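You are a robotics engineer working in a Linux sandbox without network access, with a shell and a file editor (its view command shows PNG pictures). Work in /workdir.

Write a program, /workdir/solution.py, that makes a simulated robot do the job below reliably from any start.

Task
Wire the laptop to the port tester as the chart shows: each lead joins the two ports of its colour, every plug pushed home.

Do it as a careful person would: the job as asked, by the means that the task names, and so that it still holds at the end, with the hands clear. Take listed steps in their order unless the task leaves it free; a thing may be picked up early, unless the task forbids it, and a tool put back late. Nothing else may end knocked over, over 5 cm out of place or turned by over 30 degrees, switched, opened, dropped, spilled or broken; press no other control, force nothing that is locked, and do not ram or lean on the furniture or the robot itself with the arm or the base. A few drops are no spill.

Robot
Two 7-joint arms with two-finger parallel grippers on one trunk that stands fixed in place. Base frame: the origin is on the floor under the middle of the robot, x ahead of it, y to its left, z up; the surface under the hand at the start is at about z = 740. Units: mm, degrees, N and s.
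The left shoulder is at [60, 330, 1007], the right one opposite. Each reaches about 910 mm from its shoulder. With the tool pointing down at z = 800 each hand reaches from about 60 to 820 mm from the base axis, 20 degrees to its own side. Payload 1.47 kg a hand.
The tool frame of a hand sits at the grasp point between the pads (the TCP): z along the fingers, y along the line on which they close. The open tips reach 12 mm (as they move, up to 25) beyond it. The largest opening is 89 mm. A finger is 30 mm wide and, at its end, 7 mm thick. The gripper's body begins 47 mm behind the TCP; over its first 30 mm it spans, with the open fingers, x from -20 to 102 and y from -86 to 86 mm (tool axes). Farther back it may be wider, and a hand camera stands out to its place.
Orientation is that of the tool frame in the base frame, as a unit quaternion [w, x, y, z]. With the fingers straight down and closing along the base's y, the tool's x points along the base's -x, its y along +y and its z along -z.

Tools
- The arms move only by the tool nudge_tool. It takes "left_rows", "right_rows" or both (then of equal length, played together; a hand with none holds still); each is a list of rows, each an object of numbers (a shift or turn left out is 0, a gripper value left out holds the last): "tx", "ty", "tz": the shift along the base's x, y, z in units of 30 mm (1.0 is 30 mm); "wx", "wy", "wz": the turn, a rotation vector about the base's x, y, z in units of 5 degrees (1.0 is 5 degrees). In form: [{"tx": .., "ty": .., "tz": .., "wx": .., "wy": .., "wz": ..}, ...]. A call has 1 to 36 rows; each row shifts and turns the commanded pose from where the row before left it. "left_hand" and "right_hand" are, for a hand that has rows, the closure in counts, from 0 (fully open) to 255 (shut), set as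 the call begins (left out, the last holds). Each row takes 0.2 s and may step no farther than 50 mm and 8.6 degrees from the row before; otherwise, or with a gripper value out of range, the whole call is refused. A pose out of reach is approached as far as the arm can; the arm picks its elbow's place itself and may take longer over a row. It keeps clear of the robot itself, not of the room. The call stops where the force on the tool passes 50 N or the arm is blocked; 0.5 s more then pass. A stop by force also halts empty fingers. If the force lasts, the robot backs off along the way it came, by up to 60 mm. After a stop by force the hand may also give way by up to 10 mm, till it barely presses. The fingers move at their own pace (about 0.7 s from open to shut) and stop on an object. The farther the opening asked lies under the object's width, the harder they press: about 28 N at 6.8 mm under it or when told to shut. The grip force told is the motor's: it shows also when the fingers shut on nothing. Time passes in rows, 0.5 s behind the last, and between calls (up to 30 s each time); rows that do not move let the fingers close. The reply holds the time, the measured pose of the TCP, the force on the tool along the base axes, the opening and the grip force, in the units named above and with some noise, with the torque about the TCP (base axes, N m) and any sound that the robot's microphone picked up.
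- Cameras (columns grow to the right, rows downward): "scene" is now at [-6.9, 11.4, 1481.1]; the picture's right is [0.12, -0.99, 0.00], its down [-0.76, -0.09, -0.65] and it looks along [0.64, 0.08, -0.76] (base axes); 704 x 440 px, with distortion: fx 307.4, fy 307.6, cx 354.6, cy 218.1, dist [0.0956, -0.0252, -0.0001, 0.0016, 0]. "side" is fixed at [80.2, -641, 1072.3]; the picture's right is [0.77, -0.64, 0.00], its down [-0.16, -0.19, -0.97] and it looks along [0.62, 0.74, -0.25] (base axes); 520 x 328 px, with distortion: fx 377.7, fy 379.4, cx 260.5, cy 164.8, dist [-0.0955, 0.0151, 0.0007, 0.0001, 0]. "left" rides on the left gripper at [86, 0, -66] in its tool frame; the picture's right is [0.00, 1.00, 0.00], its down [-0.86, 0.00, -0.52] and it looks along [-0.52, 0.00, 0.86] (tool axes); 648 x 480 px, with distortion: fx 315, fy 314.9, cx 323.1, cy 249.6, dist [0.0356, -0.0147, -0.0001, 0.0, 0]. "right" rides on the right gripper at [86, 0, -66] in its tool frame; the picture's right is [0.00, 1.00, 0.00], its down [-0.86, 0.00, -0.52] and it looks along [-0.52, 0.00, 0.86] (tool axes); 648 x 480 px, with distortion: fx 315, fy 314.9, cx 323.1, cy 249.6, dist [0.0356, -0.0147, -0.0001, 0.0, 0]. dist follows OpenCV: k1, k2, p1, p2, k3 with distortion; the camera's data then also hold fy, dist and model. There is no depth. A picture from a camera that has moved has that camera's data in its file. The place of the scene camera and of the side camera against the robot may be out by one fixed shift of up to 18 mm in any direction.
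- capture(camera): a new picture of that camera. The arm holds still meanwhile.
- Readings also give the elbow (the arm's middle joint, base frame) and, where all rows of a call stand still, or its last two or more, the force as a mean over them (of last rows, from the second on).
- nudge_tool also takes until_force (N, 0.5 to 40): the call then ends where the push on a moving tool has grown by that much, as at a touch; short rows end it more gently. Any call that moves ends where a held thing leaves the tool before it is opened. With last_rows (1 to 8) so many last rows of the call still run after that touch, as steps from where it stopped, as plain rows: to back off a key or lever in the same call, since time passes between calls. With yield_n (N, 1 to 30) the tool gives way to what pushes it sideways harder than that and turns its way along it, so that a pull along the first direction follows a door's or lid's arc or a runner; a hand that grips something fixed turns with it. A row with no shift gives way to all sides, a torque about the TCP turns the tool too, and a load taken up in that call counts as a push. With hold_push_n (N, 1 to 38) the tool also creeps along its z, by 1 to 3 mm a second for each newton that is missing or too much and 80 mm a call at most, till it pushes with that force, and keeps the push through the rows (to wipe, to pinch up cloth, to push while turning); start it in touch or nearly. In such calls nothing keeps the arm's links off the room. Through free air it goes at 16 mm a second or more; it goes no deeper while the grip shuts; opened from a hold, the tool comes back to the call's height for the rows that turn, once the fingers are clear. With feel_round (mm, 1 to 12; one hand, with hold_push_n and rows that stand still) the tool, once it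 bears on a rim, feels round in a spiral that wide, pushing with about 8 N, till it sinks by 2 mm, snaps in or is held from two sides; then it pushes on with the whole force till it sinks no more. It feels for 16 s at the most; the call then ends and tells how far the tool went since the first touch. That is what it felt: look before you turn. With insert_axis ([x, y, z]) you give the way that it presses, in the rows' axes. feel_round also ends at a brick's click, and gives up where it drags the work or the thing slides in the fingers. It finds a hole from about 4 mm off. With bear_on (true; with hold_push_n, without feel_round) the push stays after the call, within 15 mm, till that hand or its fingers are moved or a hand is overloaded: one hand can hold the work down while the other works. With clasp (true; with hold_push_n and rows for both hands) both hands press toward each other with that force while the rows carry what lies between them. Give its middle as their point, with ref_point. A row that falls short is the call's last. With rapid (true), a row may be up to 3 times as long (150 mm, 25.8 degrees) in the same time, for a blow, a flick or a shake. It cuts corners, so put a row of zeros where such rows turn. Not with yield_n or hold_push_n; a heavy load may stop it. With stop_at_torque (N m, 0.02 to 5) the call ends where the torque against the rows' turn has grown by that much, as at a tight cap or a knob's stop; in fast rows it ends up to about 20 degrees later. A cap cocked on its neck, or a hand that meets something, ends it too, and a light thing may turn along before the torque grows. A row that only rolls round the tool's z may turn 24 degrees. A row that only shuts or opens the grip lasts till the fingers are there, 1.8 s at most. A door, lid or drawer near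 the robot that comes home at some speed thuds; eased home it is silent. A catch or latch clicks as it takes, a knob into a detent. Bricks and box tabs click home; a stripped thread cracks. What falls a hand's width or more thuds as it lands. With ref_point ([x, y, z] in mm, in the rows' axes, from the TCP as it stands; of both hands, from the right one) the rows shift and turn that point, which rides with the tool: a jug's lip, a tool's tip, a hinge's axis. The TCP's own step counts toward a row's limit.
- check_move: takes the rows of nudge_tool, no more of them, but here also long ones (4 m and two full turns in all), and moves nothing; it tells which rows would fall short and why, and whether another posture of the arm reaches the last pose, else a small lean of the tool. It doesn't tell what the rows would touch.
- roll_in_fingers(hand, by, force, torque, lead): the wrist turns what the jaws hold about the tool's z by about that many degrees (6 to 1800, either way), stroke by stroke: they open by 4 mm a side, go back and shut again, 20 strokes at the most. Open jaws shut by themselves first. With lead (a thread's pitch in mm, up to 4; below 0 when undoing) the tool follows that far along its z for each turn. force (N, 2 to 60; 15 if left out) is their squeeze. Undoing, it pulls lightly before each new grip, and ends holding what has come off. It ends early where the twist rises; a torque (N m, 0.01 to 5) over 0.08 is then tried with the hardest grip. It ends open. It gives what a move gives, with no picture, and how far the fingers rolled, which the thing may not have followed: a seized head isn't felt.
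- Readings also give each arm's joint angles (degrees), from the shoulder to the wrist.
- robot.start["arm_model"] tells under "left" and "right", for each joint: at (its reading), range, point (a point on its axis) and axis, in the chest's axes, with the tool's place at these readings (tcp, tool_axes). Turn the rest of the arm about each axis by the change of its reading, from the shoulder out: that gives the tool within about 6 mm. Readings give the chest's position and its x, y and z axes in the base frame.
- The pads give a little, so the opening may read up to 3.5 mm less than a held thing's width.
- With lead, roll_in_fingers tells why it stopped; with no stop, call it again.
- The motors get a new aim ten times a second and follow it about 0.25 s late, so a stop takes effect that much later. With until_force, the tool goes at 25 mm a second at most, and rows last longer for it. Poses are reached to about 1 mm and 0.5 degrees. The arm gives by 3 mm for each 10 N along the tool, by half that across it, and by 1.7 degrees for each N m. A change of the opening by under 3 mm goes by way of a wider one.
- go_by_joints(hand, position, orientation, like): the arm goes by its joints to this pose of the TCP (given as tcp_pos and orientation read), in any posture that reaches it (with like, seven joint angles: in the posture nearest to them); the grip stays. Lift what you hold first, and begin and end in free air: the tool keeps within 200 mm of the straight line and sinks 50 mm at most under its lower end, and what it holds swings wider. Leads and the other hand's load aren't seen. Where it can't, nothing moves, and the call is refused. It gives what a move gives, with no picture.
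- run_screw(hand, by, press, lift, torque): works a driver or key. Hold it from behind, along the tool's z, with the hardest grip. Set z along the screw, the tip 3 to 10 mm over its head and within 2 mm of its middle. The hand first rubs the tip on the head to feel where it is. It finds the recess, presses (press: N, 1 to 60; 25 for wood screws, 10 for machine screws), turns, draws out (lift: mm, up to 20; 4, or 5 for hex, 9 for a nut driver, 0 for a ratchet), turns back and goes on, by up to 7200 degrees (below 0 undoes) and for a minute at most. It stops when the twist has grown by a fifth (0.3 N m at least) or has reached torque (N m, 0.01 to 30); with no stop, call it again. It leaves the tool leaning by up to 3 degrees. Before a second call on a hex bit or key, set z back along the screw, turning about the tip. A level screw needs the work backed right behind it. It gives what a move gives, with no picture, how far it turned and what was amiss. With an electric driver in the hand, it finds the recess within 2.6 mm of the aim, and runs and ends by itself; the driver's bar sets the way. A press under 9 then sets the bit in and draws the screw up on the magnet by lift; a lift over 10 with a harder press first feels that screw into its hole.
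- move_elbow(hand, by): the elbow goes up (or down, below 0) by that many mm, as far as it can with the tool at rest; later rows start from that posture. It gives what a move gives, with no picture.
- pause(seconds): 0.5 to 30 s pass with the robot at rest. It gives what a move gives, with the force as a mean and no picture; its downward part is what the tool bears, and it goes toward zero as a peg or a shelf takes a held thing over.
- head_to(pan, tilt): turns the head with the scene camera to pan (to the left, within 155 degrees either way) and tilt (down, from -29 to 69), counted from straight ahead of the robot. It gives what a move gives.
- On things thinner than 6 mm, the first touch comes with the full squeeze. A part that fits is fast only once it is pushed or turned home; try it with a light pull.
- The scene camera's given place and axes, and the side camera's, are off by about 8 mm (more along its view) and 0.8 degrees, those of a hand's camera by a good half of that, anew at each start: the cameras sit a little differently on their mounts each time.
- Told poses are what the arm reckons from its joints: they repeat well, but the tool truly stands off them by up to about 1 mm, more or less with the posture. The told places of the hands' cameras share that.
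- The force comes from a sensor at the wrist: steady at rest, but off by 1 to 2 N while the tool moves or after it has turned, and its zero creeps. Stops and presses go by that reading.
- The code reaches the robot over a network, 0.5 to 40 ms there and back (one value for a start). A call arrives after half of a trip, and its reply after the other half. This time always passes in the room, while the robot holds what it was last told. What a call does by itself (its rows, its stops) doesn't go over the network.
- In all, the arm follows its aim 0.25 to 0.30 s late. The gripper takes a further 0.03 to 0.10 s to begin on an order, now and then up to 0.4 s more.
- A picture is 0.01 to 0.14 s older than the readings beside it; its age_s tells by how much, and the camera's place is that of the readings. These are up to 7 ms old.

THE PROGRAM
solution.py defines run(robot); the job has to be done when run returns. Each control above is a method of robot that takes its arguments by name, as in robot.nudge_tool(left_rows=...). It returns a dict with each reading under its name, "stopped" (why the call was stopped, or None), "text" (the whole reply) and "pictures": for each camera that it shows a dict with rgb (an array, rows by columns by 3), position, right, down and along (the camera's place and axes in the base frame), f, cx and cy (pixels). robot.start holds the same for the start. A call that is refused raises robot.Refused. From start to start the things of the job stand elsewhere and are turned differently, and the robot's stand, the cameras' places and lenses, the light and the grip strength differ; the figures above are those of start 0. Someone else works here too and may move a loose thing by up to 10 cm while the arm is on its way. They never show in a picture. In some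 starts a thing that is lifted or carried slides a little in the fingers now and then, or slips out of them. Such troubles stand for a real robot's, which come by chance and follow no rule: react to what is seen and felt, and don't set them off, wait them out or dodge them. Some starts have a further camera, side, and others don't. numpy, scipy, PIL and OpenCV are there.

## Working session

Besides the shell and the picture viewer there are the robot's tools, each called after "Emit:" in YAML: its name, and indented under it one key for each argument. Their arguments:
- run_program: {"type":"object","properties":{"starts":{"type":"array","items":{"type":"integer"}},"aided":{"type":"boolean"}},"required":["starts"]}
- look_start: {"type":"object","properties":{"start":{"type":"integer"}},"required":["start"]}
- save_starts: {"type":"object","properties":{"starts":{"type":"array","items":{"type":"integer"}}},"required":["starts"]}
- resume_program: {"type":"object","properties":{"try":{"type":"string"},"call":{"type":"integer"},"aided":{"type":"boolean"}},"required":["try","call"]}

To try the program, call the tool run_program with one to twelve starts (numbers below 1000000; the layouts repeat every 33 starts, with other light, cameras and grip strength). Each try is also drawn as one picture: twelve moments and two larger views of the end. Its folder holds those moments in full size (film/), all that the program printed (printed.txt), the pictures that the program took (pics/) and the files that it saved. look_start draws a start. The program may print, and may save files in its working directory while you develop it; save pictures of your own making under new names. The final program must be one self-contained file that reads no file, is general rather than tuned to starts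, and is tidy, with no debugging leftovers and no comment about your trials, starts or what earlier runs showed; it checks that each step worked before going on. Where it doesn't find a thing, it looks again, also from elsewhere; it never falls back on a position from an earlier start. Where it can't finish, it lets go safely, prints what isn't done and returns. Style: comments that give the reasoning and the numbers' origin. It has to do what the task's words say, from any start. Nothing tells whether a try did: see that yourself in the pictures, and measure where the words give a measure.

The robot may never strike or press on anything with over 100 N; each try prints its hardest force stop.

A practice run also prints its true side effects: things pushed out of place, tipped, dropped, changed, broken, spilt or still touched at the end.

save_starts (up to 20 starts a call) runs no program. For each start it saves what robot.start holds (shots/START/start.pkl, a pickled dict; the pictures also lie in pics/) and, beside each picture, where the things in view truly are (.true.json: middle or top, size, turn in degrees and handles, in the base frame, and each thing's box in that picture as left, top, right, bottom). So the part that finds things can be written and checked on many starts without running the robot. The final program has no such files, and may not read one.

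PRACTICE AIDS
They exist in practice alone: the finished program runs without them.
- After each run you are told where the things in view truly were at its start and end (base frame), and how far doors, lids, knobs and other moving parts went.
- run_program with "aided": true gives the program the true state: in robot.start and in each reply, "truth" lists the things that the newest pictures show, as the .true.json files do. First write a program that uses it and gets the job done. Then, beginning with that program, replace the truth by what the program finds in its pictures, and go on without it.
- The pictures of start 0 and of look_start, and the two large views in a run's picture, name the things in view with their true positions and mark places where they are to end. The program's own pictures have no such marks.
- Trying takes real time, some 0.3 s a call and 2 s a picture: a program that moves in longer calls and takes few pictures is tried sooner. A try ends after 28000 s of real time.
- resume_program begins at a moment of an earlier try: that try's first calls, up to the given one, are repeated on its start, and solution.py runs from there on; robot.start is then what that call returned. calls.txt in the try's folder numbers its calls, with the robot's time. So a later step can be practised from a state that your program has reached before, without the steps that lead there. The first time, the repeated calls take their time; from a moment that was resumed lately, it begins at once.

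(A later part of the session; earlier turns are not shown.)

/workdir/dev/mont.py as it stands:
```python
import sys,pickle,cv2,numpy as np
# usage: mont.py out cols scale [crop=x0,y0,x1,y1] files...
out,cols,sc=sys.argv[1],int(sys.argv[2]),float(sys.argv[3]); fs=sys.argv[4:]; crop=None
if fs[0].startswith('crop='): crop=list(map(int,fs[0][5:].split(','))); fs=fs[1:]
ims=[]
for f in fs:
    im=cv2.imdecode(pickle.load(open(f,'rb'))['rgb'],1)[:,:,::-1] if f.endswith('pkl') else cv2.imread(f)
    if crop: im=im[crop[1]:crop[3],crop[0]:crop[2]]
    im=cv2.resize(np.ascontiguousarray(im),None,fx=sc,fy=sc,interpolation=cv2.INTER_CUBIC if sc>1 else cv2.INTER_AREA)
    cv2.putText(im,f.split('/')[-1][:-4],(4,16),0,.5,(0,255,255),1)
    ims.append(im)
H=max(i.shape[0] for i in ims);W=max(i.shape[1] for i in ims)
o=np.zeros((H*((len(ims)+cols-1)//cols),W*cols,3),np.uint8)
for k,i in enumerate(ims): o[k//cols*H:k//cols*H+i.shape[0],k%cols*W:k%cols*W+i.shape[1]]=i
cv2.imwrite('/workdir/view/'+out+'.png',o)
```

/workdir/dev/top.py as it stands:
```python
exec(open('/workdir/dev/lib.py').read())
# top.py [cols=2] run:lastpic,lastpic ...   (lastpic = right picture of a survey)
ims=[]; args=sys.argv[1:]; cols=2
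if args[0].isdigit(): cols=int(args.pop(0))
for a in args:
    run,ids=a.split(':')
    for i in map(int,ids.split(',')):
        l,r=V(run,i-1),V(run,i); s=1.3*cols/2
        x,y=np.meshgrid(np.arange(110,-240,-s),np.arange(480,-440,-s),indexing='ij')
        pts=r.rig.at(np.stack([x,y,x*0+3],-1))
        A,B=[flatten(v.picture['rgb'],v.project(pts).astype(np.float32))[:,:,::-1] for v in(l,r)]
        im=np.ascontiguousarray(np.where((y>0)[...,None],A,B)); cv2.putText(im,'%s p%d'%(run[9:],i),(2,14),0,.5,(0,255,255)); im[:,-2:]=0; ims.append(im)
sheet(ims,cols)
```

Emit:
run_program:
  starts: [100,104,114,117,118,119,121,122,124,125]

```text
start 100: the program ran to its end; ended at 804 s after 393 calls; force stops 0; side effects: none; picture: runs/018_start100/film.png
truly, at the start (base frame, mm): yellow lead middle [715.0, -351.0, 743.0]; yellow plug middle [866.0, -337.0, 746.0], turned -84.0 degrees; yellow plug middle [564.0, -366.0, 746.0], turned -84.0 degrees; blue lead middle [759.0, 322.0, 743.0]; blue plug middle [913.0, 319.0, 746.0], turned -90.0 degrees; blue plug middle [606.0, 322.0, 746.0], turned -90.0 degrees; purple lead middle [607.0, 162.0, 743.0]; purple plug middle [758.0, 147.0, 745.0], turned -95.0 degrees; purple plug middle [456.0, 173.0, 745.0], turned -95.0 degrees; red lead middle [669.0, -477.0, 743.0]; red plug middle [820.0, -467.0, 745.0], turned -86.0 degrees; red plug middle [518.0, -487.0, 745.0], turned -86.0 degrees; white lead middle [679.0, 269.0, 743.0]; white plug middle [830.0, 277.0, 745.0], turned -88.0 degrees; white plug middle [527.0, 264.0, 745.0], turned -88.0 degrees; orange lead middle [595.0, -324.0, 743.0]
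truly, at the end (base frame, mm): yellow lead middle [566.0, 12.0, 769.0]; yellow plug middle [596.0, -27.0, 767.0], turned -87.0 degrees; yellow plug middle [677.0, 36.0, 806.0], turned 90.0 degrees; blue lead middle [574.0, -42.0, 771.0]; blue plug middle [598.0, -111.0, 766.0], turned -90.0 degrees; blue plug middle [678.0, -6.0, 806.0], turned 90.0 degrees; purple lead middle [564.0, -26.0, 767.0]; purple plug middle [676.0, -49.0, 806.0], turned -88.0 degrees; purple plug middle [596.0, 15.0, 766.0], turned 90.0 degrees; red lead middle [569.0, -142.0, 775.0]; red plug middle [676.0, -90.0, 806.0], turned -90.0 degrees; red plug middle [596.0, -195.0, 766.0], turned 89.0 degrees; white lead middle [566.0, -113.0, 769.0]; white plug middle [676.0, -132.0, 806.0], turned -90.0 degrees; white plug middle [596.0, -69.0, 766.0], turned 90.0 degrees; orange lead middle [564.0, -216.0, 792.0]
14 home {}

start 104: the program ran to its end; ended at 780 s after 391 calls; force stops 0; side effects: none; picture: runs/018_start104/film.png
truly, at the start (base frame, mm): yellow lead middle [749.0, -297.0, 744.0]; yellow plug middle [900.0, -314.0, 746.0], turned -97.0 degrees; yellow plug middle [598.0, -278.0, 746.0], turned -100.0 degrees; blue lead middle [692.0, 434.0, 745.0]; blue plug middle [843.0, 462.0, 746.0], turned -78.0 degrees; blue plug middle [542.0, 402.0, 747.0], turned -79.0 degrees; purple lead middle [614.0, 241.0, 743.0]; purple plug middle [765.0, 257.0, 745.0], turned -84.0 degrees; purple plug middle [464.0, 223.0, 745.0], turned -84.0 degrees; red lead middle [708.0, -284.0, 743.0]; red plug middle [848.0, -226.0, 745.0], turned -68.0 degrees; red plug middle [568.0, -341.0, 745.0], turned -68.0 degrees; white lead middle [638.0, 435.0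, 743.0]; white plug middle [786.0, 401.0, 745.0], turned -100.0 degrees; white plug middle [491.0, 473.0, 745.0], turned -102.0 degrees; orange lead middle [628.0, -232.0, 743.0]
truly, at the end (base frame, mm): yellow lead middle [587.0, 122.0, 779.0]; yellow plug middle [597.0, 123.0, 766.0], turned -90.0 degrees; yellow plug middle [676.0, 186.0, 807.0], turned 91.0 degrees; blue lead middle [567.0, 103.0, 767.0]; blue plug middle [598.0, 39.0, 766.0], turned -90.0 degrees; blue plug middle [678.0, 144.0, 806.0], turned 90.0 degrees; purple lead middle [569.0, 151.0, 798.0]; purple plug middle [676.0, 102.0, 807.0], turned -90.0 degrees; purple plug middle [596.0, 165.0, 766.0], turned 90.0 degrees; red lead middle [569.0, 29.0, 772.0]; red plug middle [676.0, 60.0, 807.0], turned -90.0 degrees; red plug middle [596.0, -45.0, 766.0], turned 90.0 degrees; white lead middle [567.0, 30.0, 768.0]; white plug middle [676.0, 18.0, 807.0], turned -89.0 degrees; white plug middle [596.0, 81.0, 766.0], turned 90.0 degrees; orange lead middle [567.0, -73.0, 793.0]
14 home {}

start 114: the program ran to its end; ended at 782 s after 390 calls; force stops 0; side effects: none; picture: runs/018_start114/film.png
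truly, at the start (base frame, mm): yellow lead middle [612.0, -326.0, 743.0]; yellow plug middle [764.0, -334.0, 746.0], turned -93.0 degrees; yellow plug middle [461.0, -318.0, 746.0], turned -93.0 degrees; blue lead middle [716.0, 382.0, 743.0]; blue plug middle [862.0, 334.0, 746.0], turned -108.0 degrees; blue plug middle [569.0, 427.0, 746.0], turned -108.0 degrees; purple lead middle [626.0, 201.0, 743.0]; purple plug middle [777.0, 215.0, 745.0], turned -84.0 degrees; purple plug middle [475.0, 184.0, 745.0], turned -84.0 degrees; red lead middle [731.0, -325.0, 743.0]; red plug middle [872.0, -270.0, 745.0], turned -69.0 degrees; red plug middle [590.0, -380.0, 745.0], turned -69.0 degrees; white lead middle [644.0, 341.0, 743.0]; white plug middle [794.0, 326.0, 745.0], turned -96.0 degrees; white plug middle [493.0, 359.0, 745.0], turned -96.0 degrees; orange lead middle [626.0, -248.0, 743.0]
truly, at the end (base frame, mm): yellow lead middle [566.0, 117.0, 765.0]; yellow plug middle [597.0, 73.0, 766.0], turned -90.0 degrees; yellow plug middle [677.0, 136.0, 806.0], turned 90.0 degrees; blue lead middle [566.0, 52.0, 768.0]; blue plug middle [598.0, -11.0, 766.0], turned -90.0 degrees; blue plug middle [678.0, 94.0, 806.0], turned 90.0 degrees; purple lead middle [569.0, 102.0, 797.0]; purple plug middle [676.0, 52.0, 807.0], turned -90.0 degrees; purple plug middle [596.0, 115.0, 766.0], turned 90.0 degrees; red lead middle [568.0, -22.0, 773.0]; red plug middle [676.0, 10.0, 806.0], turned -90.0 degrees; red plug middle [596.0, -95.0, 766.0], turned 90.0 degrees; white lead middle [563.0, -18.0, 774.0]; white plug middle [676.0, -32.0, 806.0], turned -90.0 degrees; white plug middle [596.0, 31.0, 766.0], turned 90.0 degrees; orange lead middle [567.0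, -123.0, 796.0]
14 home {}

start 117: the program ran to its end; ended at 882 s after 432 calls; force stops 0; side effects: none; picture: runs/018_start117/film.png
truly, at the start (base frame, mm): yellow lead middle [744.0, -264.0, 743.0]; yellow plug middle [895.0, -256.0, 746.0], turned -87.0 degrees; yellow plug middle [592.0, -272.0, 746.0], turned -87.0 degrees; blue lead middle [694.0, 419.0, 743.0]; blue plug middle [847.0, 437.0, 746.0], turned -83.0 degrees; blue plug middle [542.0, 399.0, 746.0], turned -83.0 degrees; purple lead middle [632.0, 179.0, 743.0]; purple plug middle [782.0, 197.0, 745.0], turned -83.0 degrees; purple plug middle [482.0, 158.0, 745.0], turned -83.0 degrees; red lead middle [598.0, -400.0, 743.0]; red plug middle [750.0, -398.0, 745.0], turned -89.0 degrees; red plug middle [447.0, -402.0, 745.0], turned -89.0 degrees; white lead middle [633.0, 363.0, 743.0]; white plug middle [784.0, 363.0, 745.0], turned -90.0 degrees; white plug middle [481.0, 365.0, 745.0], turned -90.0 degrees; orange lead middle [632.0, -220.0, 743.0]
truly, at the end (base frame, mm): yellow lead middle [561.0, 120.0, 775.0]; yellow plug middle [596.0, 73.0, 767.0], turned -94.0 degrees; yellow plug middle [677.0, 136.0, 806.0], turned 90.0 degrees; blue lead middle [580.0, 61.0, 769.0]; blue plug middle [598.0, -11.0, 766.0], turned -90.0 degrees; blue plug middle [678.0, 94.0, 806.0], turned 89.0 degrees; purple lead middle [573.0, 86.0, 773.0]; purple plug middle [676.0, 52.0, 806.0], turned -91.0 degrees; purple plug middle [596.0, 115.0, 766.0], turned 90.0 degrees; red lead middle [564.0, -44.0, 794.0]; red plug middle [677.0, 10.0, 806.0], turned -90.0 degrees; red plug middle [596.0, -95.0, 767.0], turned 89.0 degrees; white lead middle [569.0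, 20.0, 785.0]; white plug middle [677.0, -32.0, 806.0], turned -90.0 degrees; white plug middle [596.0, 31.0, 767.0], turned 90.0 degrees; orange lead middle [567.0, -122.0, 795.0]
14 home {}

start 118: the program ran to its end; ended at 840 s after 406 calls; force stops 0; side effects: none; picture: runs/018_start118/film.png
truly, at the start (base frame, mm): yellow lead middle [695.0, -281.0, 743.0]; yellow plug middle [840.0, -326.0, 746.0], turned -107.0 degrees; yellow plug middle [549.0, -237.0, 746.0], turned -107.0 degrees; blue lead middle [722.0, 415.0, 743.0]; blue plug middle [872.0, 449.0, 746.0], turned -77.0 degrees; blue plug middle [573.0, 378.0, 746.0], turned -77.0 degrees; purple lead middle [627.0, 180.0, 743.0]; purple plug middle [775.0, 214.0, 745.0], turned -76.0 degrees; purple plug middle [481.0, 143.0, 745.0], turned -76.0 degrees; red lead middle [607.0, -360.0, 743.0]; red plug middle [758.0, -365.0, 745.0], turned -92.0 degrees; red plug middle [456.0, -356.0, 745.0], turned -92.0 degrees; white lead middle [607.0, 327.0, 743.0]; white plug middle [757.0, 341.0, 745.0], turned -85.0 degrees; white plug middle [456.0, 315.0, 745.0], turned -85.0 degrees; orange lead middle [707.0, -202.0, 743.0]
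truly, at the end (base frame, mm): yellow lead middle [563.0, 117.0, 768.0]; yellow plug middle [597.0, 73.0, 766.0], turned -90.0 degrees; yellow plug middle [677.0, 136.0, 806.0], turned 90.0 degrees; blue lead middle [572.0, 56.0, 769.0]; blue plug middle [598.0, -11.0, 766.0], turned -90.0 degrees; blue plug middle [678.0, 94.0, 806.0], turned 90.0 degrees; purple lead middle [571.0, 98.0, 780.0]; purple plug middle [676.0, 53.0, 807.0], turned -92.0 degrees; purple plug middle [596.0, 115.0, 766.0], turned 90.0 degrees; red lead middle [564.0, -33.0, 774.0]; red plug middle [676.0, 10.0, 806.0], turned -89.0 degrees; red plug middle [596.0, -94.0, 767.0], turned 88.0 degrees; white lead middle [568.0, 18.0, 789.0]; white plug middle [676.0, -32.0, 806.0], turned -90.0 degrees; white plug middle [597.0, 31.0, 766.0], turned 90.0 degrees; orange lead middle [571.0, -104.0, 771.0]
14 home {}

start 119: the program ran to its end; ended at 749 s after 376 calls; force stops 0; side effects: none; picture: runs/018_start119/film.png
truly, at the start (base frame, mm): yellow lead middle [696.0, -360.0, 743.0]; yellow plug middle [840.0, -313.0, 746.0], turned -72.0 degrees; yellow plug middle [552.0, -406.0, 746.0], turned -73.0 degrees; blue lead middle [600.0, 340.0, 743.0]; blue plug middle [753.0, 323.0, 746.0], turned -96.0 degrees; blue plug middle [447.0, 354.0, 746.0], turned -96.0 degrees; purple lead middle [621.0, 187.0, 743.0]; purple plug middle [770.0, 164.0, 745.0], turned -98.0 degrees; purple plug middle [470.0, 206.0, 745.0], turned -98.0 degrees; red lead middle [617.0, -415.0, 743.0]; red plug middle [769.0, -415.0, 745.0], turned -90.0 degrees; red plug middle [466.0, -414.0, 745.0], turned -90.0 degrees; white lead middle [738.0, 258.0, 743.0];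 white plug middle [890.0, 260.0, 745.0], turned -90.0 degrees; white plug middle [587.0, 258.0, 745.0], turned -90.0 degrees; orange lead middle [595.0, -223.0, 743.0]
truly, at the end (base frame, mm): yellow lead middle [589.0, 18.0, 787.0]; yellow plug middle [596.0, 22.0, 767.0], turned -88.0 degrees; yellow plug middle [677.0, 86.0, 806.0], turned 90.0 degrees; blue lead middle [574.0, 12.0, 775.0]; blue plug middle [598.0, -61.0, 766.0], turned -90.0 degrees; blue plug middle [678.0, 44.0, 806.0], turned 90.0 degrees; purple lead middle [564.0, 18.0, 770.0]; purple plug middle [676.0, 2.0, 806.0], turned -90.0 degrees; purple plug middle [596.0, 64.0, 766.0], turned 91.0 degrees; red lead middle [564.0, -95.0, 793.0]; red plug middle [676.0, -40.0, 807.0], turned -89.0 degrees; red plug middle [596.0, -145.0, 766.0], turned 90.0 degrees; white lead middle [568.0, -63.0, 769.0]; white plug middle [676.0, -82.0, 806.0], turned -90.0 degrees; white plug middle [597.0, -19.0, 766.0], turned 90.0 degrees; orange lead middle [568.0, -173.0, 794.0]
14 home {}

start 121: the program ran to its end; ended at 810 s after 400 calls; force stops 0; side effects: none; picture: runs/018_start121/film.png
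truly, at the start (base frame, mm): yellow lead middle [685.0, -405.0, 743.0]; yellow plug middle [827.0, -460.0, 746.0], turned -113.0 degrees; yellow plug middle [547.0, -342.0, 746.0], turned -120.0 degrees; blue lead middle [629.0, 241.0, 743.0]; blue plug middle [781.0, 266.0, 746.0], turned -80.0 degrees; blue plug middle [479.0, 213.0, 746.0], turned -80.0 degrees; purple lead middle [615.0, 39.0, 743.0]; purple plug middle [766.0, 48.0, 745.0], turned -86.0 degrees; purple plug middle [464.0, 26.0, 745.0], turned -86.0 degrees; red lead middle [703.0, -546.0, 743.0]; red plug middle [848.0, -590.0, 745.0], turned -107.0 degrees; red plug middle [558.0, -503.0, 745.0], turned -107.0 degrees; white lead middle [682.0, 145.0, 743.0]; white plug middle [833.0, 140.0, 745.0], turned -92.0 degrees; white plug middle [531.0, 153.0, 745.0], turned -92.0 degrees; orange lead middle [605.0, -437.0, 744.0]
truly, at the end (base frame, mm): yellow lead middle [564.0, -82.0, 768.0]; yellow plug middle [597.0, -127.0, 766.0], turned -90.0 degrees; yellow plug middle [677.0, -64.0, 806.0], turned 90.0 degrees; blue lead middle [566.0, -151.0, 768.0]; blue plug middle [598.0, -211.0, 766.0], turned -90.0 degrees; blue plug middle [678.0, -106.0, 806.0], turned 90.0 degrees; purple lead middle [563.0, -124.0, 770.0]; purple plug middle [676.0, -148.0, 807.0], turned -90.0 degrees; purple plug middle [596.0, -85.0, 766.0], turned 90.0 degrees; red lead middle [569.0, -240.0, 773.0]; red plug middle [676.0, -190.0, 806.0], turned -90.0 degrees; red plug middle [596.0, -295.0, 766.0], turned 90.0 degrees; white lead middle [564.0, -219.0, 772.0]; white plug middle [676.0, -232.0, 806.0], turned -90.0 degrees; white plug middle [596.0, -169.0, 767.0], turned 90.0 degrees; orange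 lead middle [565.0, -314.0, 798.0]
14 home {}

start 122: the program ran to its end; ended at 989 s after 508 calls; force stops 0; side effects: none; picture: runs/018_start122/film.png
truly, at the start (base frame, mm): yellow lead middle [716.0, -209.0, 743.0]; yellow plug middle [858.0, -158.0, 746.0], turned -70.0 degrees; yellow plug middle [573.0, -262.0, 746.0], turned -70.0 degrees; blue lead middle [677.0, 477.0, 743.0]; blue plug middle [831.0, 482.0, 746.0], turned -87.0 degrees; blue plug middle [524.0, 468.0, 746.0], turned -87.0 degrees; purple lead middle [600.0, 344.0, 743.0]; purple plug middle [751.0, 346.0, 745.0], turned -88.0 degrees; purple plug middle [449.0, 338.0, 745.0], turned -88.0 degrees; red lead middle [597.0, -285.0, 743.0]; red plug middle [747.0, -267.0, 745.0], turned -83.0 degrees; red plug middle [446.0, -303.0, 745.0], turned -83.0 degrees; white lead middle [598.0, 448.0, 743.0]; white plug middle [749.0, 452.0, 745.0], turned -89.0 degrees; white plug middle [446.0, 447.0, 745.0], turned -89.0 degrees; orange lead middle [606.0, -146.0, 743.0]
truly, at the end (base frame, mm): yellow lead middle [716.0, -209.0, 743.0]; yellow plug middle [858.0, -158.0, 746.0], turned -70.0 degrees; yellow plug middle [573.0, -262.0, 746.0], turned -70.0 degrees; blue lead middle [564.0, 148.0, 773.0]; blue plug middle [598.0, 89.0, 766.0], turned -90.0 degrees; blue plug middle [678.0, 194.0, 806.0], turned 90.0 degrees; purple lead middle [569.0, 201.0, 797.0]; purple plug middle [676.0, 152.0, 807.0], turned -90.0 degrees; purple plug middle [596.0, 215.0, 766.0], turned 90.0 degrees; red lead middle [495.0, 6.0, 753.0]; red plug middle [474.0, 102.0, 749.0], turned -168.0 degrees; red plug middle [596.0, 6.0, 766.0], turned 89.0 degrees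; white lead middle [564.0, 107.0, 785.0]; white plug middle [676.0, 68.0, 806.0], turned -90.0 degrees; white plug middle [596.0, 131.0, 766.0], turned 90.0 degrees; orange lead middle [568.0, -23.0, 794.0]
11 home {}

start 124: the program crashed; ended at 130 s after 73 calls; force stops 0; side effects: none; picture: runs/018_start124/film.png
truly, at the start (base frame, mm): yellow lead middle [619.0, -380.0, 743.0]; yellow plug middle [768.0, -407.0, 746.0], turned -100.0 degrees; yellow plug middle [470.0, -353.0, 746.0], turned -100.0 degrees; blue lead middle [668.0, 307.0, 743.0]; blue plug middle [818.0, 276.0, 747.0], turned -100.0 degrees; blue plug middle [517.0, 336.0, 746.0], turned -101.0 degrees; purple lead middle [674.0, 144.0, 743.0]; purple plug middle [825.0, 136.0, 745.0], turned -92.0 degrees; purple plug middle [522.0, 147.0, 745.0], turned -92.0 degrees; red lead middle [690.0, -479.0, 743.0]; red plug middle [838.0, -446.0, 745.0], turned -77.0 degrees; red plug middle [543.0, -513.0, 745.0], turned -77.0 degrees; white lead middle [739.0, 280.0, 743.0]; white plug middle [889.0, 298.0, 745.0], turned -84.0 degrees; white plug middle [588.0, 265.0, 745.0], turned -84.0 degrees; orange lead middle [591.0, -297.0, 743.0]
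truly, at the end (base frame, mm): yellow lead middle [619.0, -380.0, 743.0]; yellow plug middle [768.0, -407.0, 746.0], turned -100.0 degrees; yellow plug middle [470.0, -353.0, 746.0], turned -100.0 degrees; blue lead middle [668.0, 307.0, 743.0]; blue plug middle [818.0, 276.0, 747.0], turned -100.0 degrees; blue plug middle [517.0, 336.0, 746.0], turned -101.0 degrees; purple lead middle [674.0, 144.0, 743.0]; purple plug middle [825.0, 136.0, 745.0], turned -92.0 degrees; purple plug middle [522.0, 147.0, 745.0], turned -92.0 degrees; red lead middle [690.0, -479.0, 743.0]; red plug middle [838.0, -446.0, 745.0], turned -77.0 degrees; red plug middle [543.0, -513.0, 745.0], turned -77.0 degrees; white lead middle [739.0, 280.0, 743.0]; white plug middle [889.0, 298.0, 745.0], turned -84.0 degrees; white plug middle [588.0, 265.0, 745.0], turned -84.0 degrees; orange lead middle [591.0, -297.0, 743.0]
Traceback (most recent call last):
  File "solution.py", line 1520, in run
    try: _run(_Count(robot))
         ~~~~^^^^^^^^^^^^^^^
  File "solution.py", line 1476, in run
    job.get_ready()
    ~~~~~~~~~~~~~^^
  File "solution.py", line 1514, in _get_ready
    if not _RESUME: return _ready(j)
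                           ~~~~~~^^^
  File "solution.py", line 1074, in get_ready
    raise Setback("the tester's ports can't be measured")
<run_path>.Setback: the tester's ports can't be measured

start 125: the program ran to its end; ended at 787 s after 390 calls; force stops 0; side effects: none; picture: runs/018_start125/film.png
truly, at the start (base frame, mm): yellow lead middle [733.0, -382.0, 743.0]; yellow plug middle [882.0, -407.0, 746.0], turned -99.0 degrees; yellow plug middle [583.0, -358.0, 746.0], turned -99.0 degrees; blue lead middle [614.0, 276.0, 743.0]; blue plug middle [767.0, 280.0, 746.0], turned -88.0 degrees; blue plug middle [461.0, 269.0, 746.0], turned -88.0 degrees; purple lead middle [660.0, 131.0, 743.0]; purple plug middle [811.0, 115.0, 745.0], turned -95.0 degrees; purple plug middle [509.0, 143.0, 745.0], turned -95.0 degrees; red lead middle [668.0, -464.0, 743.0]; red plug middle [813.0, -418.0, 745.0], turned -72.0 degrees; red plug middle [524.0, -510.0, 745.0], turned -72.0 degrees; white lead middle [704.0, 210.0, 743.0]; white plug middle [855.0, 217.0, 745.0], turned -88.0 degrees; white plug middle [552.0, 206.0, 745.0], turned -88.0 degrees; orange lead middle [690.0, -313.0, 743.0]
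truly, at the end (base frame, mm): yellow lead middle [565.0, 13.0, 768.0]; yellow plug middle [597.0, -27.0, 766.0], turned -89.0 degrees; yellow plug middle [677.0, 36.0, 806.0], turned 90.0 degrees; blue lead middle [574.0, -41.0, 770.0]; blue plug middle [598.0, -111.0, 766.0], turned -90.0 degrees; blue plug middle [678.0, -6.0, 806.0], turned 90.0 degrees; purple lead middle [565.0, -25.0, 767.0]; purple plug middle [676.0, -48.0, 806.0], turned -90.0 degrees; purple plug middle [596.0, 15.0, 766.0], turned 90.0 degrees; red lead middle [570.0, -153.0, 788.0]; red plug middle [676.0, -90.0, 806.0], turned -90.0 degrees; red plug middle [596.0, -195.0, 766.0], turned 90.0 degrees; white lead middle [564.0, -114.0, 773.0]; white plug middle [676.0, -132.0, 806.0], turned -90.0 degrees; white plug middle [596.0, -69.0, 766.0], turned 90.0 degrees; orange lead middle [567.0, -221.0, 799.0]
14 home {}
```

```bash
cd /workdir && python dev/br.py '018_*' | grep -v '^cover' | grep -v ^ERR | sed -E 's/ \| ok [lr] [a-z]+ [LT]/./g' | cut -c1-200; grep -E "^# (calib|share|rig)" runs/018_start124/log.txt
```

```text
== 018_start100
....
p38 c131 l white T z0.0 r-0/-2 q1.00 t-0.2 w16.1 lay9 h(1.6,2)MOVED in5 s-0.9...
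p58 c219 r yellow L z0.5 r-2/0 q0.98 t-0.26 w11.5 SETDOWN....
p82 c327 r green L z0.0 r-1/0 q0.99 t0.2 w10.8 SETDOWN.
p91 c366 r green T z0.0 r-1/0 q1.00 t0.1 w10.8 h(2.0,7)MOVED in6 JAM 17 -20.72 s-4.5
== 018_start104
...
p33 c109 r white L z0.0 r-1/-3 q0.99 SLIP@c119 t0.2 w15.9 h(1.2,1) in-0 in10 s-1.3
p38 c130 r yellow L z0.0 r-1/-0 q0.98 t0.2 w11.9 SETDOWN........
p82 c324 l green L z1.2 r-1/0 q0.98 t-1.11 w10.7 SETDOWN..
== 018_start114
..
p28 c87 l green L z1.3 r-1/0 q0.99 t-1.47 w10.9 SETDOWN..
p42 c146 r yellow L z0.0 r-0/0 q0.99 t-0.1 w11.5 SETDOWN....
p66 c250 r orange T z0.8 r-1/-2 q0.90 t-0.92 w13.1 lay16 h(0.4,7)MOVED in2 in8 s-0.6..
p81 c319 r white L z0.0 r-0/0 q0.91 t-0.2 w16.0 h(1.4,0)MOVED in5 s-1.1..
== 018_start117
....
p38 c132 r yellow L z0.0 r-0/0 q0.98 t-0.0 w12.1 SETDOWN.
p47 c171 r yellow T z3.1 r-11/-0 q0.97 t-0.49 w12.1 h(0.0,0) in5 JAM 17 -22.71 JAM 30 -22.11 in10 JAM 17 -20.71 JAM 30 -20.11 NOSNAP h(-0.2,0) in6 JAM 17 -22.51 JAM 30 -22.01 in10 JAM 17 -20.21 JAM 30
p53 c209 r yellow T z0.0 r-1/0 q0.96 t0.1 w12.1 h(0.8,2) in1 in12 JAM 17 -18.61 s-3.7
p58 c232 l green L z0.7 r-1/0 q1.00 t-0.07 w10.8 SETDOWN........
== 018_start118
........
p58 c223 r yellow L z0.0 r-1/-0 q0.95 t0.0 w12.0 SETDOWN....
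p82 c326 l green L z0.9 r-1/0 q1.00 t-0.93 w10.8 SETDOWN.
p91 c365 r green T z0.0 r0/0 q1.00 t-0.3 w10.8 h(1.6,-0)MOVED in8 JAM 17 -23.33 JAM 30 -22.03 in12 JAM 17 -20.63 JAM 30 -19.83 NOSNAP in-0 in12 JAM 17 -20.63 s-3.2
== 018_start119
............
p78 c310 r yellow L z0.0 r0/0 q0.95 t-0.0 w12.0 SETDOWN.
p87 c349 l yellow T z0.0 r-2/0 q0.73 t0.0 w12.0 h(1.4,3)MOVED in7 s-2.9
== 018_start121
..............
== 018_start122
.......
p53 c200 l purple L z1.1 r-1/-1 q0.97 t-1.22 w20.0 h(-1.4,8)MOVED in2 in12 s-3.4.
p63 c245 l red L CABLE t0.2 w3.2 SETDOWN
p67 c261 l red L z0.0 r-1/-1 q0.96 t0.2 w16.1 THUD@c273 SLIP@c273 SETBACK lost on the way
p74 c280 l red L CABLE GONE
p81 c294 l red L CABLE GONE
p88 c309 l red L CABLE t0.4 w3.2 SETDOWN
p94 c328 l red L CABLE t4.3 w14.0 SETBACK a finger has landed on something
p101 c345 l red L CABLE GONE
p108 c359 l red L CABLE GONE
p115 c374 l red L z2.6 r0/92 q0.96 t0.97 w9.9 SETDOWN
p119 c390 l red L z3.5 r-2/-50 q0.94 t-0.29 w9.9 SETDOWN
p123 c408 l red L z4.4 r-2/-51 q0.97 t0.14 w9.9 SETDOWN..
p137 c468 l red L z3.1 r1/10 q0.89 z4.4 r-1/-51 q0.95 t0.28 w9.9 SETDOWN
p143 c487 l red L z8.3 r-25/94 q0.69 GONE
== 018_start124

== 018_start125
...........
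p73 c285 l purple L z0.0 r-1/1 q0.95 t-0.3 w20.0 SETDOWN.
p82 c324 r yellow L z0.0 r-1/0 q0.98 t-0.3 w12.1 SETDOWN..
# rig [612. -98. 740.] [np.float64(6.239297032356262), np.float64(15.740455687046051)]
# calib [0, 0, 0, 1, 0, 2] 0.0 [   0.25    1.64   -7.37   -0.02    0.01    0.    617.02 -122.55  740.3     4.27]
# share 0.12 [1.07 1.02 0.91]
# rig [612. -98. 740.] [np.float64(6.047378301620483), np.float64(15.776445031166077)]
# calib [0, 0, 2, 0, 0, 0] 0.03 [   0.02   -2.8     9.08    0.07    0.3     0.17  608.59 -113.14  740.3    -0.83]
# share 0.08 [1.07 1.02 0.91]
# rig [612. -98. 740.] [np.float64(6.496252119541168), np.float64(15.843548059463501)]
# calib [0, 0, 5, 0, 1, 0] 0.14 [   0.73   29.48    7.54    9.48    0.13    0.05  609.71 -117.36  740.3     1.53]
# share 0.12 [1.07 1.02 0.91]
# rig [612. -98. 740.] [np.float64(5.666326224803925), np.float64(15.734212577342987)]
```

```bash
cd /workdir && R=runs/018_start124; python dev/mont.py a 3 0.66 $R/p003.pkl $R/p004.pkl $R/p005.pkl $R/p006.pkl $R/p007.pkl $R/p008.pkl; grep -h "c119 " runs/018_start104/log.txt | cut -c1-400; grep -h -B6 -A3 "c273 " runs/018_start122/log.txt | cut -c1-400; grep -h "^# calib" runs/01[678]*/log.txt | cut -c9-130 | head -60
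```

```text
    >c119 t240 r362 r [506.5 -84.5 766.3] h-45 e [ 0.   0.  -0.7] [-0.1  0.1  0. ] F [0.0, 0.0, 0.0] w 23.5 [  8  28  22 119 -16  36 -94] stopped in row 1 (right hand): the held thing left the tool; the commanded pose is now the measured one
# close [454.79 152.22   0.  ] 110.14 0.0 [452.7  157.92 743.92 110.14  -0.85  -1.18] 0.96 0.0
    >c269 t559 r820 l [454.8 152.2 777.4] h110 e [ 0.1 -0.4  0.4] [ 0.2  0.  -0.2] F [0.1, 0.2, -0.4] w 24.8 [ 12  13  12 136  -6  31 -42] 
    >c270 t562 r822 l [454.8 152.1 760.5] h110 e [-0.   0.3  4.1] [ 0.1  0.  -0.1] F [-0.2, -0.3, 0.3] w 24.8 [ 12  15  12 137  -7  28 -41] stopped in row 12 (left hand): touch
    >c271 t563 r823 l [454.8 152.4 765.3] h110 e [ 0.2 -0.1  0.3] [ 0.  0. -0.] F [-0.3, -0.2, 0.0] w 24.8 [ 12  15  12 137  -6  29 -41] 
    >c272 t564 r824 l [454.8 152.4 765.4] h110 e [ 0.1 -0.1  0.3] [ 0.  0. -0.] F [-0.2, 0.0, 0.1] w 16.1 [ 12  15  12 137  -6  29 -41] 
# grasp red touched 0.2 w 16.1 28.3 1.3
    >c273 t567 r830 l [636.9 110.8 826.8] h0 e [-153.5    9.    51.2] [-0.8  0.8 87.4] F [0.3, 0.0, 0.3] w 0.0 [ 11   7  15 124  -2  49 -64] heard: thud | stopped in row 9 (left hand): the held thing left the tool; the commanded pose is now the measured one
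# SETBACK lost on the way
  pic p070 left
    >c275 t568 r832 l [483.4 119.8 878. ] h88 e [ 0.   0.2 -0.1] [0. 0. 0.] F [0.4, 0.0, 0.0] w 9.9 [ 11   7  15 124  -2  49 -64] 
[2, 13, 10, 4, 5, 6] 0.08 [  -6.23    2.28    0.8     0.09    0.46    0.12  609.93 -111.77  739.6     0.13]
[7, 5, 6, 8, 15, 2] 0.06 [   0.1     1.17   -3.75   -0.16    0.18    0.01  610.14 -111.34  740.3     0.04]
[2, 9, 10, 4, 5, 6] 0.07 [  -1.54   -2.79   -6.25   -0.42    0.51   -0.15  610.1  -111.17  740.3     0.07]
[7, 5, 6, 10, 14, 1] 0.1 [   1.4     1.11   -4.32   -0.7     0.11    0.02  610.05 -111.07  739.9    -0.08]
[2, 12, 11, 7, 5, 7] 0.11 [ -0.5   -2.5    1.46  -0.15  -0.27   0.35 609.99 -11.64 739.9   -0.25]
[6, 5, 5, 9, 11, 1] 0.08 [  5.06   0.4    5.99   0.75   0.19  -0.12 609.77 -10.6  740.7    0.25]
[2, 9, 9, 5, 5, 6] 0.06 [  -0.11    0.69   -3.31    0.23   -0.38    0.22  609.65 -111.05  740.     -0.01]
[6, 5, 6, 9, 16, 2] 0.09 [   3.31    5.23   -1.17   -0.56   -0.23    0.16  610.33 -112.6   740.1    -0.16]
[1, 12, 10, 5, 5, 6] 0.11 [  -4.52   -1.11    3.57    0.02   -0.03   -0.19  609.94 -111.47  739.9     0.06]
[7, 5, 7, 10, 14, 2] 0.1 [   1.84    1.99   -0.62    0.29    0.26    0.26  610.78 -110.49  740.5     0.23]
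[1, 10, 10, 6, 5, 6] 0.09 [  -0.22    2.55    7.22   -0.28    0.61   -0.68  610.13 -111.47  740.1     0.14]
[7, 2, 6, 7, 7, 0] 0.37 [   0.26   17.7    -6.92    3.89   -0.47    1.34  610.13 -112.25  740.     -1.46]
[3, 14, 10, 6, 5, 7] 0.09 [  -1.9     5.28  -10.63   -0.06    0.29    0.06  609.78 -111.34  740.1     0.13]
[1, 12, 12, 4, 4, 6] 0.08 [ -4.62   1.09   3.99  -0.4    0.15  -0.11 610.33  38.64 740.3    0.14]
[7, 5, 6, 9, 11, 1] 0.09 [ -0.85  -3.99  -4.3    0.01   0.07   0.01 609.51  39.09 739.7    0.15]
[3, 11, 9, 5, 5, 7] 0.09 [ -5.37  -2.72  -5.94   0.05  -0.14   0.28 610.08 -11.3  740.     0.02]
[6, 4, 6, 9, 12, 3] 0.14 [  2.66   1.24  -7.85  -0.66   0.03   0.21 610.1  -10.77 740.1    0.13]
[3, 13, 9, 3, 5, 6] 0.09 [ -2.79  -1.84  -6.45  -0.3    0.56   0.27 609.9   38.72 739.8   -0.11]
[0, 0, 3, 1, 0, 0] 0.02 [  0.8    2.67  -0.04  -0.07   0.11   0.04 610.42  31.09 740.     0.01]
[0, 5, 3, 0, 5, 4] 0.15 [ -1.89   4.74 -10.33   0.27   4.56  -7.95 613.73  35.47 740.1    9.16]
[3, 14, 11, 7, 5, 7] 0.11 [  4.34   0.93 -11.66  -0.03  -0.07  -0.25 610.2   39.06 740.3    0.21]
[0, 10, 10, 5, 5, 6] 0.1 [  -3.58   -3.66    0.27    0.38    0.36    0.45  610.43 -111.66  741.2    -0.14]
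[6, 4, 5, 10, 12, 1] 0.11 [   7.47    2.12    5.15    0.32    0.02    0.02  610.12 -110.46  739.7     0.01]
[3, 13, 13, 5, 5, 7] 0.08 [  1.31   3.51   1.35   0.09   0.36   0.49 610.34 -11.58 740.5    0.03]
[6, 5, 5, 12, 13, 2] 0.08 [ -0.63  -0.32  -0.33   0.14  -0.    -0.47 609.8  -11.51 739.6    0.25]
[1, 13, 10, 4, 4, 5] 0.08 [ -3.11  -2.35  -0.87   0.18   0.13  -0.19 610.6   89.07 740.4    0.14]
[6, 5, 8, 11, 12, 3] 0.07 [  1.03   5.72  -7.19   0.18   0.11   0.2  610.21  87.7  739.4   -0.08]
[1, 12, 9, 5, 5, 7] 0.11 [  1.73  -4.84  -0.43   0.42   0.17  -0.37 609.49 -11.21 740.     0.18]
[6, 5, 5, 10, 14, 3] 0.07 [ -2.38   1.71  -6.62   0.28   0.01   0.45 610.74 -11.67 740.5   -0.27]
[0, 9, 8, 6, 6, 6] 0.07 [   0.51   -5.8     3.9    -0.13    0.44   -0.23  609.33 -111.31  739.4     0.02]
[6, 6, 6, 9, 15, 1] 0.12 [  -1.66    5.63    0.12   -0.09    0.9     0.14  609.8  -110.98  740.2     0.17]
[0, 9, 10, 4, 5, 6] 0.14 [   1.96   -4.96    2.55    0.25    0.5     0.01  611.12 -111.34  740.2     0.33]
[7, 5, 6, 10, 12, 3] 0.07 [  -0.84    4.14    1.      0.2    -0.03   -0.09  609.85 -111.51  740.      0.29]
[0, 12, 7, 8, 5, 7] 0.12 [  3.18  -1.42   0.87   0.32  -0.11  -0.14 610.   -12.11 740.4   -0.01]
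[6, 5, 6, 10, 12, 3] 0.11 [  1.02   2.52  -5.73  -0.95   0.04   0.29 609.8  -12.37 739.3   -0.18]
[1, 12, 10, 4, 4, 6] 0.06 [   1.62    0.94    2.79   -0.27    0.66   -0.1   609.81 -111.46  739.8    -0.15]
[7, 5, 4, 10, 13, 3] 0.08 [  -0.47    2.06   -2.32   -0.24   -0.42   -0.08  610.37 -110.51  740.9    -0.03]
[1, 9, 10, 5, 5, 6] 0.09 [   3.32    1.09    1.51    0.37   -0.2     0.17  610.26 -111.03  740.      0.07]
[7, 5, 6, 8, 15, 1] 0.14 [   0.79   -0.61  -11.46   -0.32    0.33   -0.07  609.71 -110.15  740.2     0.48]
[2, 13, 11, 4, 5, 6] 0.05 [  -5.7    -0.03   -3.36   -0.35    0.59   -0.18  610.4  -111.1   740.1     0.12]
[7, 5, 7, 11, 14, 2] 0.11 [   3.47    1.65   -9.59   -0.16   -0.22   -0.15  610.45 -111.29  740.3    -0.18]
[1, 14, 11, 3, 5, 5] 0.05 [  1.42  -0.24   4.32  -0.49  -0.38   0.46 609.32  38.34 739.3   -0.16]
[6, 5, 7, 10, 11, 1] 0.07 [  4.27  -5.91  -4.34   0.21  -0.04  -0.29 610.35  38.98 740.1   -0.03]
[2, 12, 11, 6, 5, 7] 0.05 [  1.48  -3.98   3.13  -0.4   -0.27  -0.12 610.58 -10.74 740.1    0.22]
[6, 5, 5, 10, 14, 1] 0.07 [  2.53  -0.18   1.82   0.19   0.13   0.12 610.25 -10.91 740.2    0.02]
[3, 14, 9, 6, 5, 7] 0.09 [  2.04   3.14  -7.52  -0.1   -0.2    0.03 609.97 -12.3  739.3    0.01]
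[6, 6, 5, 9, 11, 2] 0.09 [ -1.2    0.98   6.95  -0.57  -0.01   0.63 611.08 -11.41 740.2   -0.08]
[1, 11, 11, 5, 5, 7] 0.08 [  1.91  -3.17   5.22  -0.1    0.46   0.17 610.64 -10.35 739.9    0.11]
[6, 5, 5, 10, 12, 3] 0.09 [ -0.38  -3.67  -8.42   0.15   0.87   0.06 609.9  -10.87 740.     0.19]
[2, 14, 10, 5, 4, 5] 0.09 [ -4.74   3.02   0.17   0.09  -0.14  -0.55 610.16 -61.63 740.6    0.04]
[6, 4, 5, 9, 12, 2] 0.07 [ -1.     0.85   3.59  -0.43   0.02   0.09 609.82 -61.27 739.9    0.03]
[0, 6, 10, 5, 2, 3] 0.1 [  -4.63   -6.21    6.31   -0.22    0.03   -0.27  610.64 -211.13  739.9     0.27]
[2, 2, 0, 0, 0, 0] 0.04 [  -7.55  -26.6     1.55    0.24   -0.28   -0.03  667.5  -201.82  739.7    50.47]
[1, 0, 1, 0, 1, 0] 0.01 [  -8.48    1.51   -7.78   -0.12   -0.46   -0.13  585.72 -205.68  739.8     5.77]
[2, 11, 8, 5, 6, 6] 0.09 [   1.19   -0.16  -11.56    0.02   -0.05   -0.16  609.85 -210.73  739.5     0.23]
[1, 13, 11, 5, 5, 6] 0.1 [  2.76  -1.96   4.38  -0.52  -0.56  -0.41 609.29  89.77 739.1    0.14]
[7, 5, 7, 11, 13, 2] 0.11 [  0.1   -1.42   0.3    0.31   0.54  -0.22 609.69  88.96 739.5    0.44]
[0, 0, 0, 1, 0, 2] 0.0 [   0.25    1.64   -7.37   -0.02    0.01    0.    617.02 -122.55  740.3     4.27]
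[0, 0, 2, 0, 0, 0] 0.03 [   0.02   -2.8     9.08    0.07    0.3     0.17  608.59 -113.14  740.3    -0.83]
[0, 0, 5, 0, 1, 0] 0.14 [   0.73   29.48    7.54    9.48    0.13    0.05  609.71 -117.36  740.3     1.53]
```

View /workdir/view/a.png

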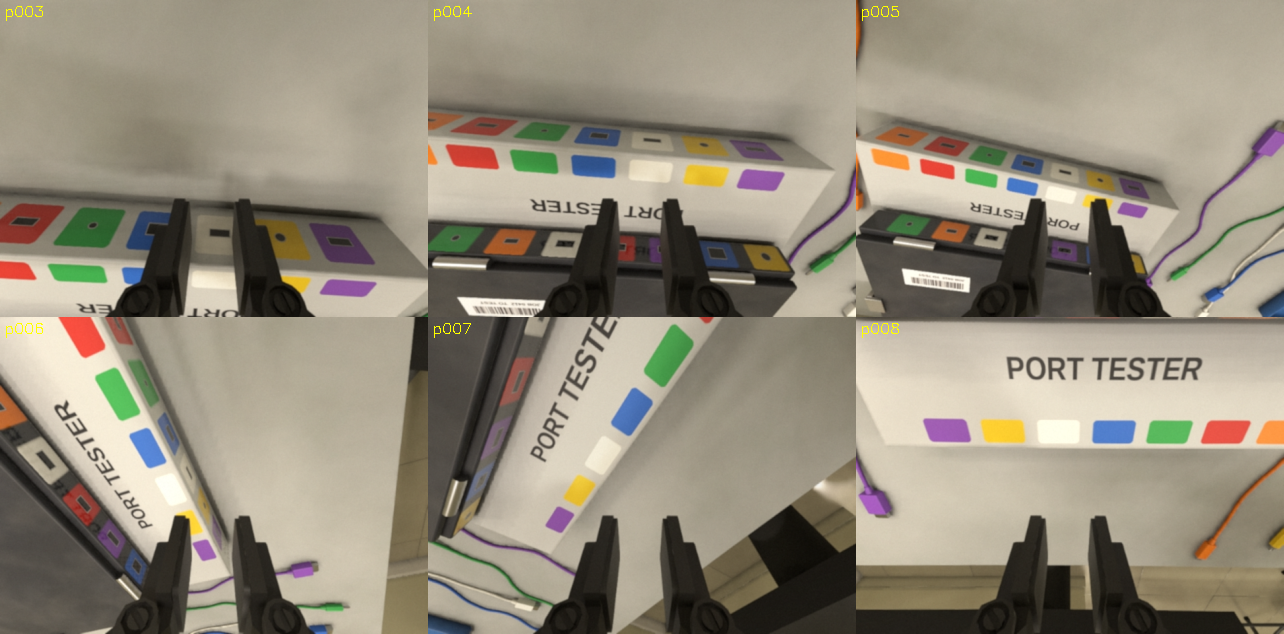

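```bash
cd /workdir && python dev/top.py 3 018_start122:63,67,74,94,101,115,119,123,127,137,143; grep -h -B8 -A3 "c119 " runs/018_start104/log.txt | cut -c1-260; python dev/br.py -a 018_start122 | grep -v ^cover | sed -n '10,11p'
```

```text
    >c112 t228 r348 l [ 400.  560. 1020.] h160 e [ 0.6  0.8 -0.5] [ 0.3 -0.1 -0. ] F [-1.5, 0.2, 0.1] w 0.0 [-15 -14 -17 122  -4  71 -50] 
    >c113 t233 r353 r [ 513.4 -154.2  874.7] h-46 e [-0.8 -1.1 -0.6] [-0.3 -0.  -0.1] F [0.9, -0.4, 0.6] w 24.9 [  -2   10   24  121   -6   49 -109] 
  pic p034 right
    >c115 t234 r355 r [577.6 -91.2 874.7] h-46 e [ 0.5 -0.8 -0.7] [-0.3 -0.  -0.1] F [0.9, -0.4, 0.6] w 24.9 [   5   26   23  100  -12   56 -102] 
  pic p035 right
# close [506.56 -83.79   0.  ] 314.63 0.0 [510.83 -88.11 743.98 314.63  -0.88  -2.54] 0.99 0.0
    >c117 t237 r358 r [506.6 -83.8 778.4] h-45 e [-0.1 -1.3 -0.3] [0.1 0.1 0.1] F [1.0, -0.5, 0.5] w 24.9 [  7  26  22 119 -15  38 -95] 
    >c118 t240 r361 r [506.5 -84.1 761.3] h-45 e [-0.  -0.4  4.3] [ 0.1 -0.1  0.1] F [0.0, 0.1, 0.0] w 15.9 [  8  28  22 119 -16  36 -94] stopped in row 12 (right hand): touch
    >c119 t240 r362 r [506.5 -84.5 766.3] h-45 e [ 0.   0.  -0.7] [-0.1  0.1  0. ] F [0.0, 0.0, 0.0] w 23.5 [  8  28  22 119 -16  36 -94] stopped in row 1 (right hand): the held thing left the tool; the commanded pose is now the measured one
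    >c120 t242 r364 r [506.5 -84.5 765.6] h-45 e [0. 0. 0.] [ 0. -0.  0.] F [-0.3, 0.2, -0.4] w 15.9 [  8  28  22 119 -16  36 -94] 
# grasp white touched 0.2 w 15.9 27.8 0.2
    >c121 t246 r374 r [638.4  18.  827.6] h-0 e [ 0.5 -0.3  0.1] [ 0.3 -0.1 -0.2] F [-0.4, 0.1, -0.6] w 15.9 [  14   52   28   68  -25   65 -137] 
p53 c200 l purple L z1.1 r-1/-1 q0.97 t-1.22 w20.0 h(-1.4,8)MOVED in2 in12 s-3.4
p58 c221 r red T z0.1 r0/1 q0.86 t-0.15 w16.1 lay75 h(-0.2,-3) in-1 in10 s-0.6
```

View /workdir/view/a.png

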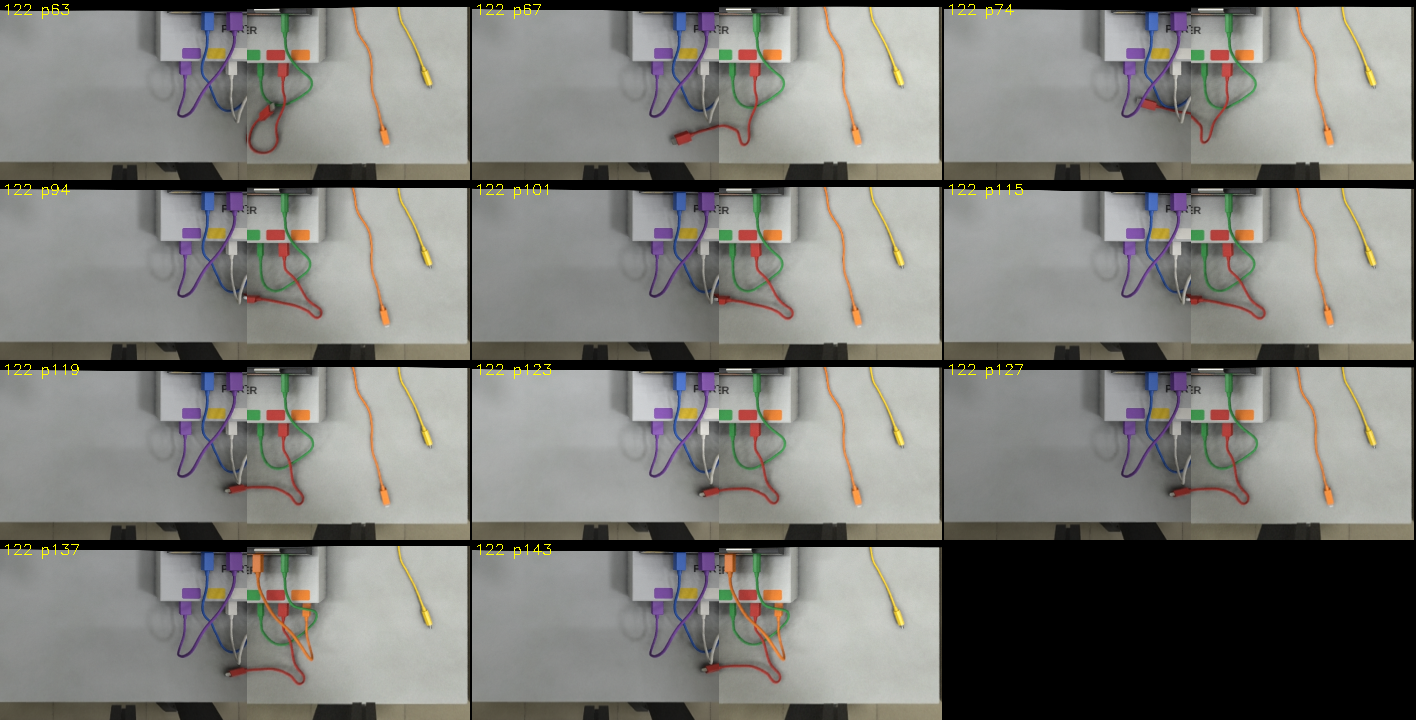

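```bash
cd /workdir && R=runs/018_start122; python dev/mont.py a 3 0.66 $R/p061.pkl $R/p068.pkl $R/p070.pkl $R/p116.pkl $R/p120.pkl $R/p124.pkl; grep -E "^# (set down|lay )" $R/log.txt | tail -9; grep -B1 "JOB right red tester" $R/log.txt
```

```text
# lay 16.02 [502.97 475.98 739.3 ] 43.42 -75.0 drag 0.0
# lay 74.91 [426.86 231.63 739.3 ] -57.0 -57.0 drag 0.0
# set down [470.   57.  766.6] 93.5 15.39 reach 161.1 tail 128.9
# set down [542.  -79.  766.6] 249.24 79.85 reach 107.12 tail 150.0
# set down [470.  153.  799.6] 110.11 23.2 reach 255.0 tail 30.0
# set down [470.  153.  799.6] 110.11 21.8 reach 255.0 tail 30.0
# set down [470.  153.  799.6] 110.11 21.1 reach 255.0 tail 30.0
# lay 14.96 [ 513.39 -299.89  739.3 ] -22.1 77.0 drag 0.0
# set down [470.  153.  799.6] 110.11 21.45 reach 255.0 tail 30.0
# options yellow/r/p 95.6 red/r/p 93.9 orange/l/p 99.2 orange/r/p 95.2 {'yellow': 0.0, 'red': 3.0, 'orange': 9.0}
# JOB right red tester plug
```

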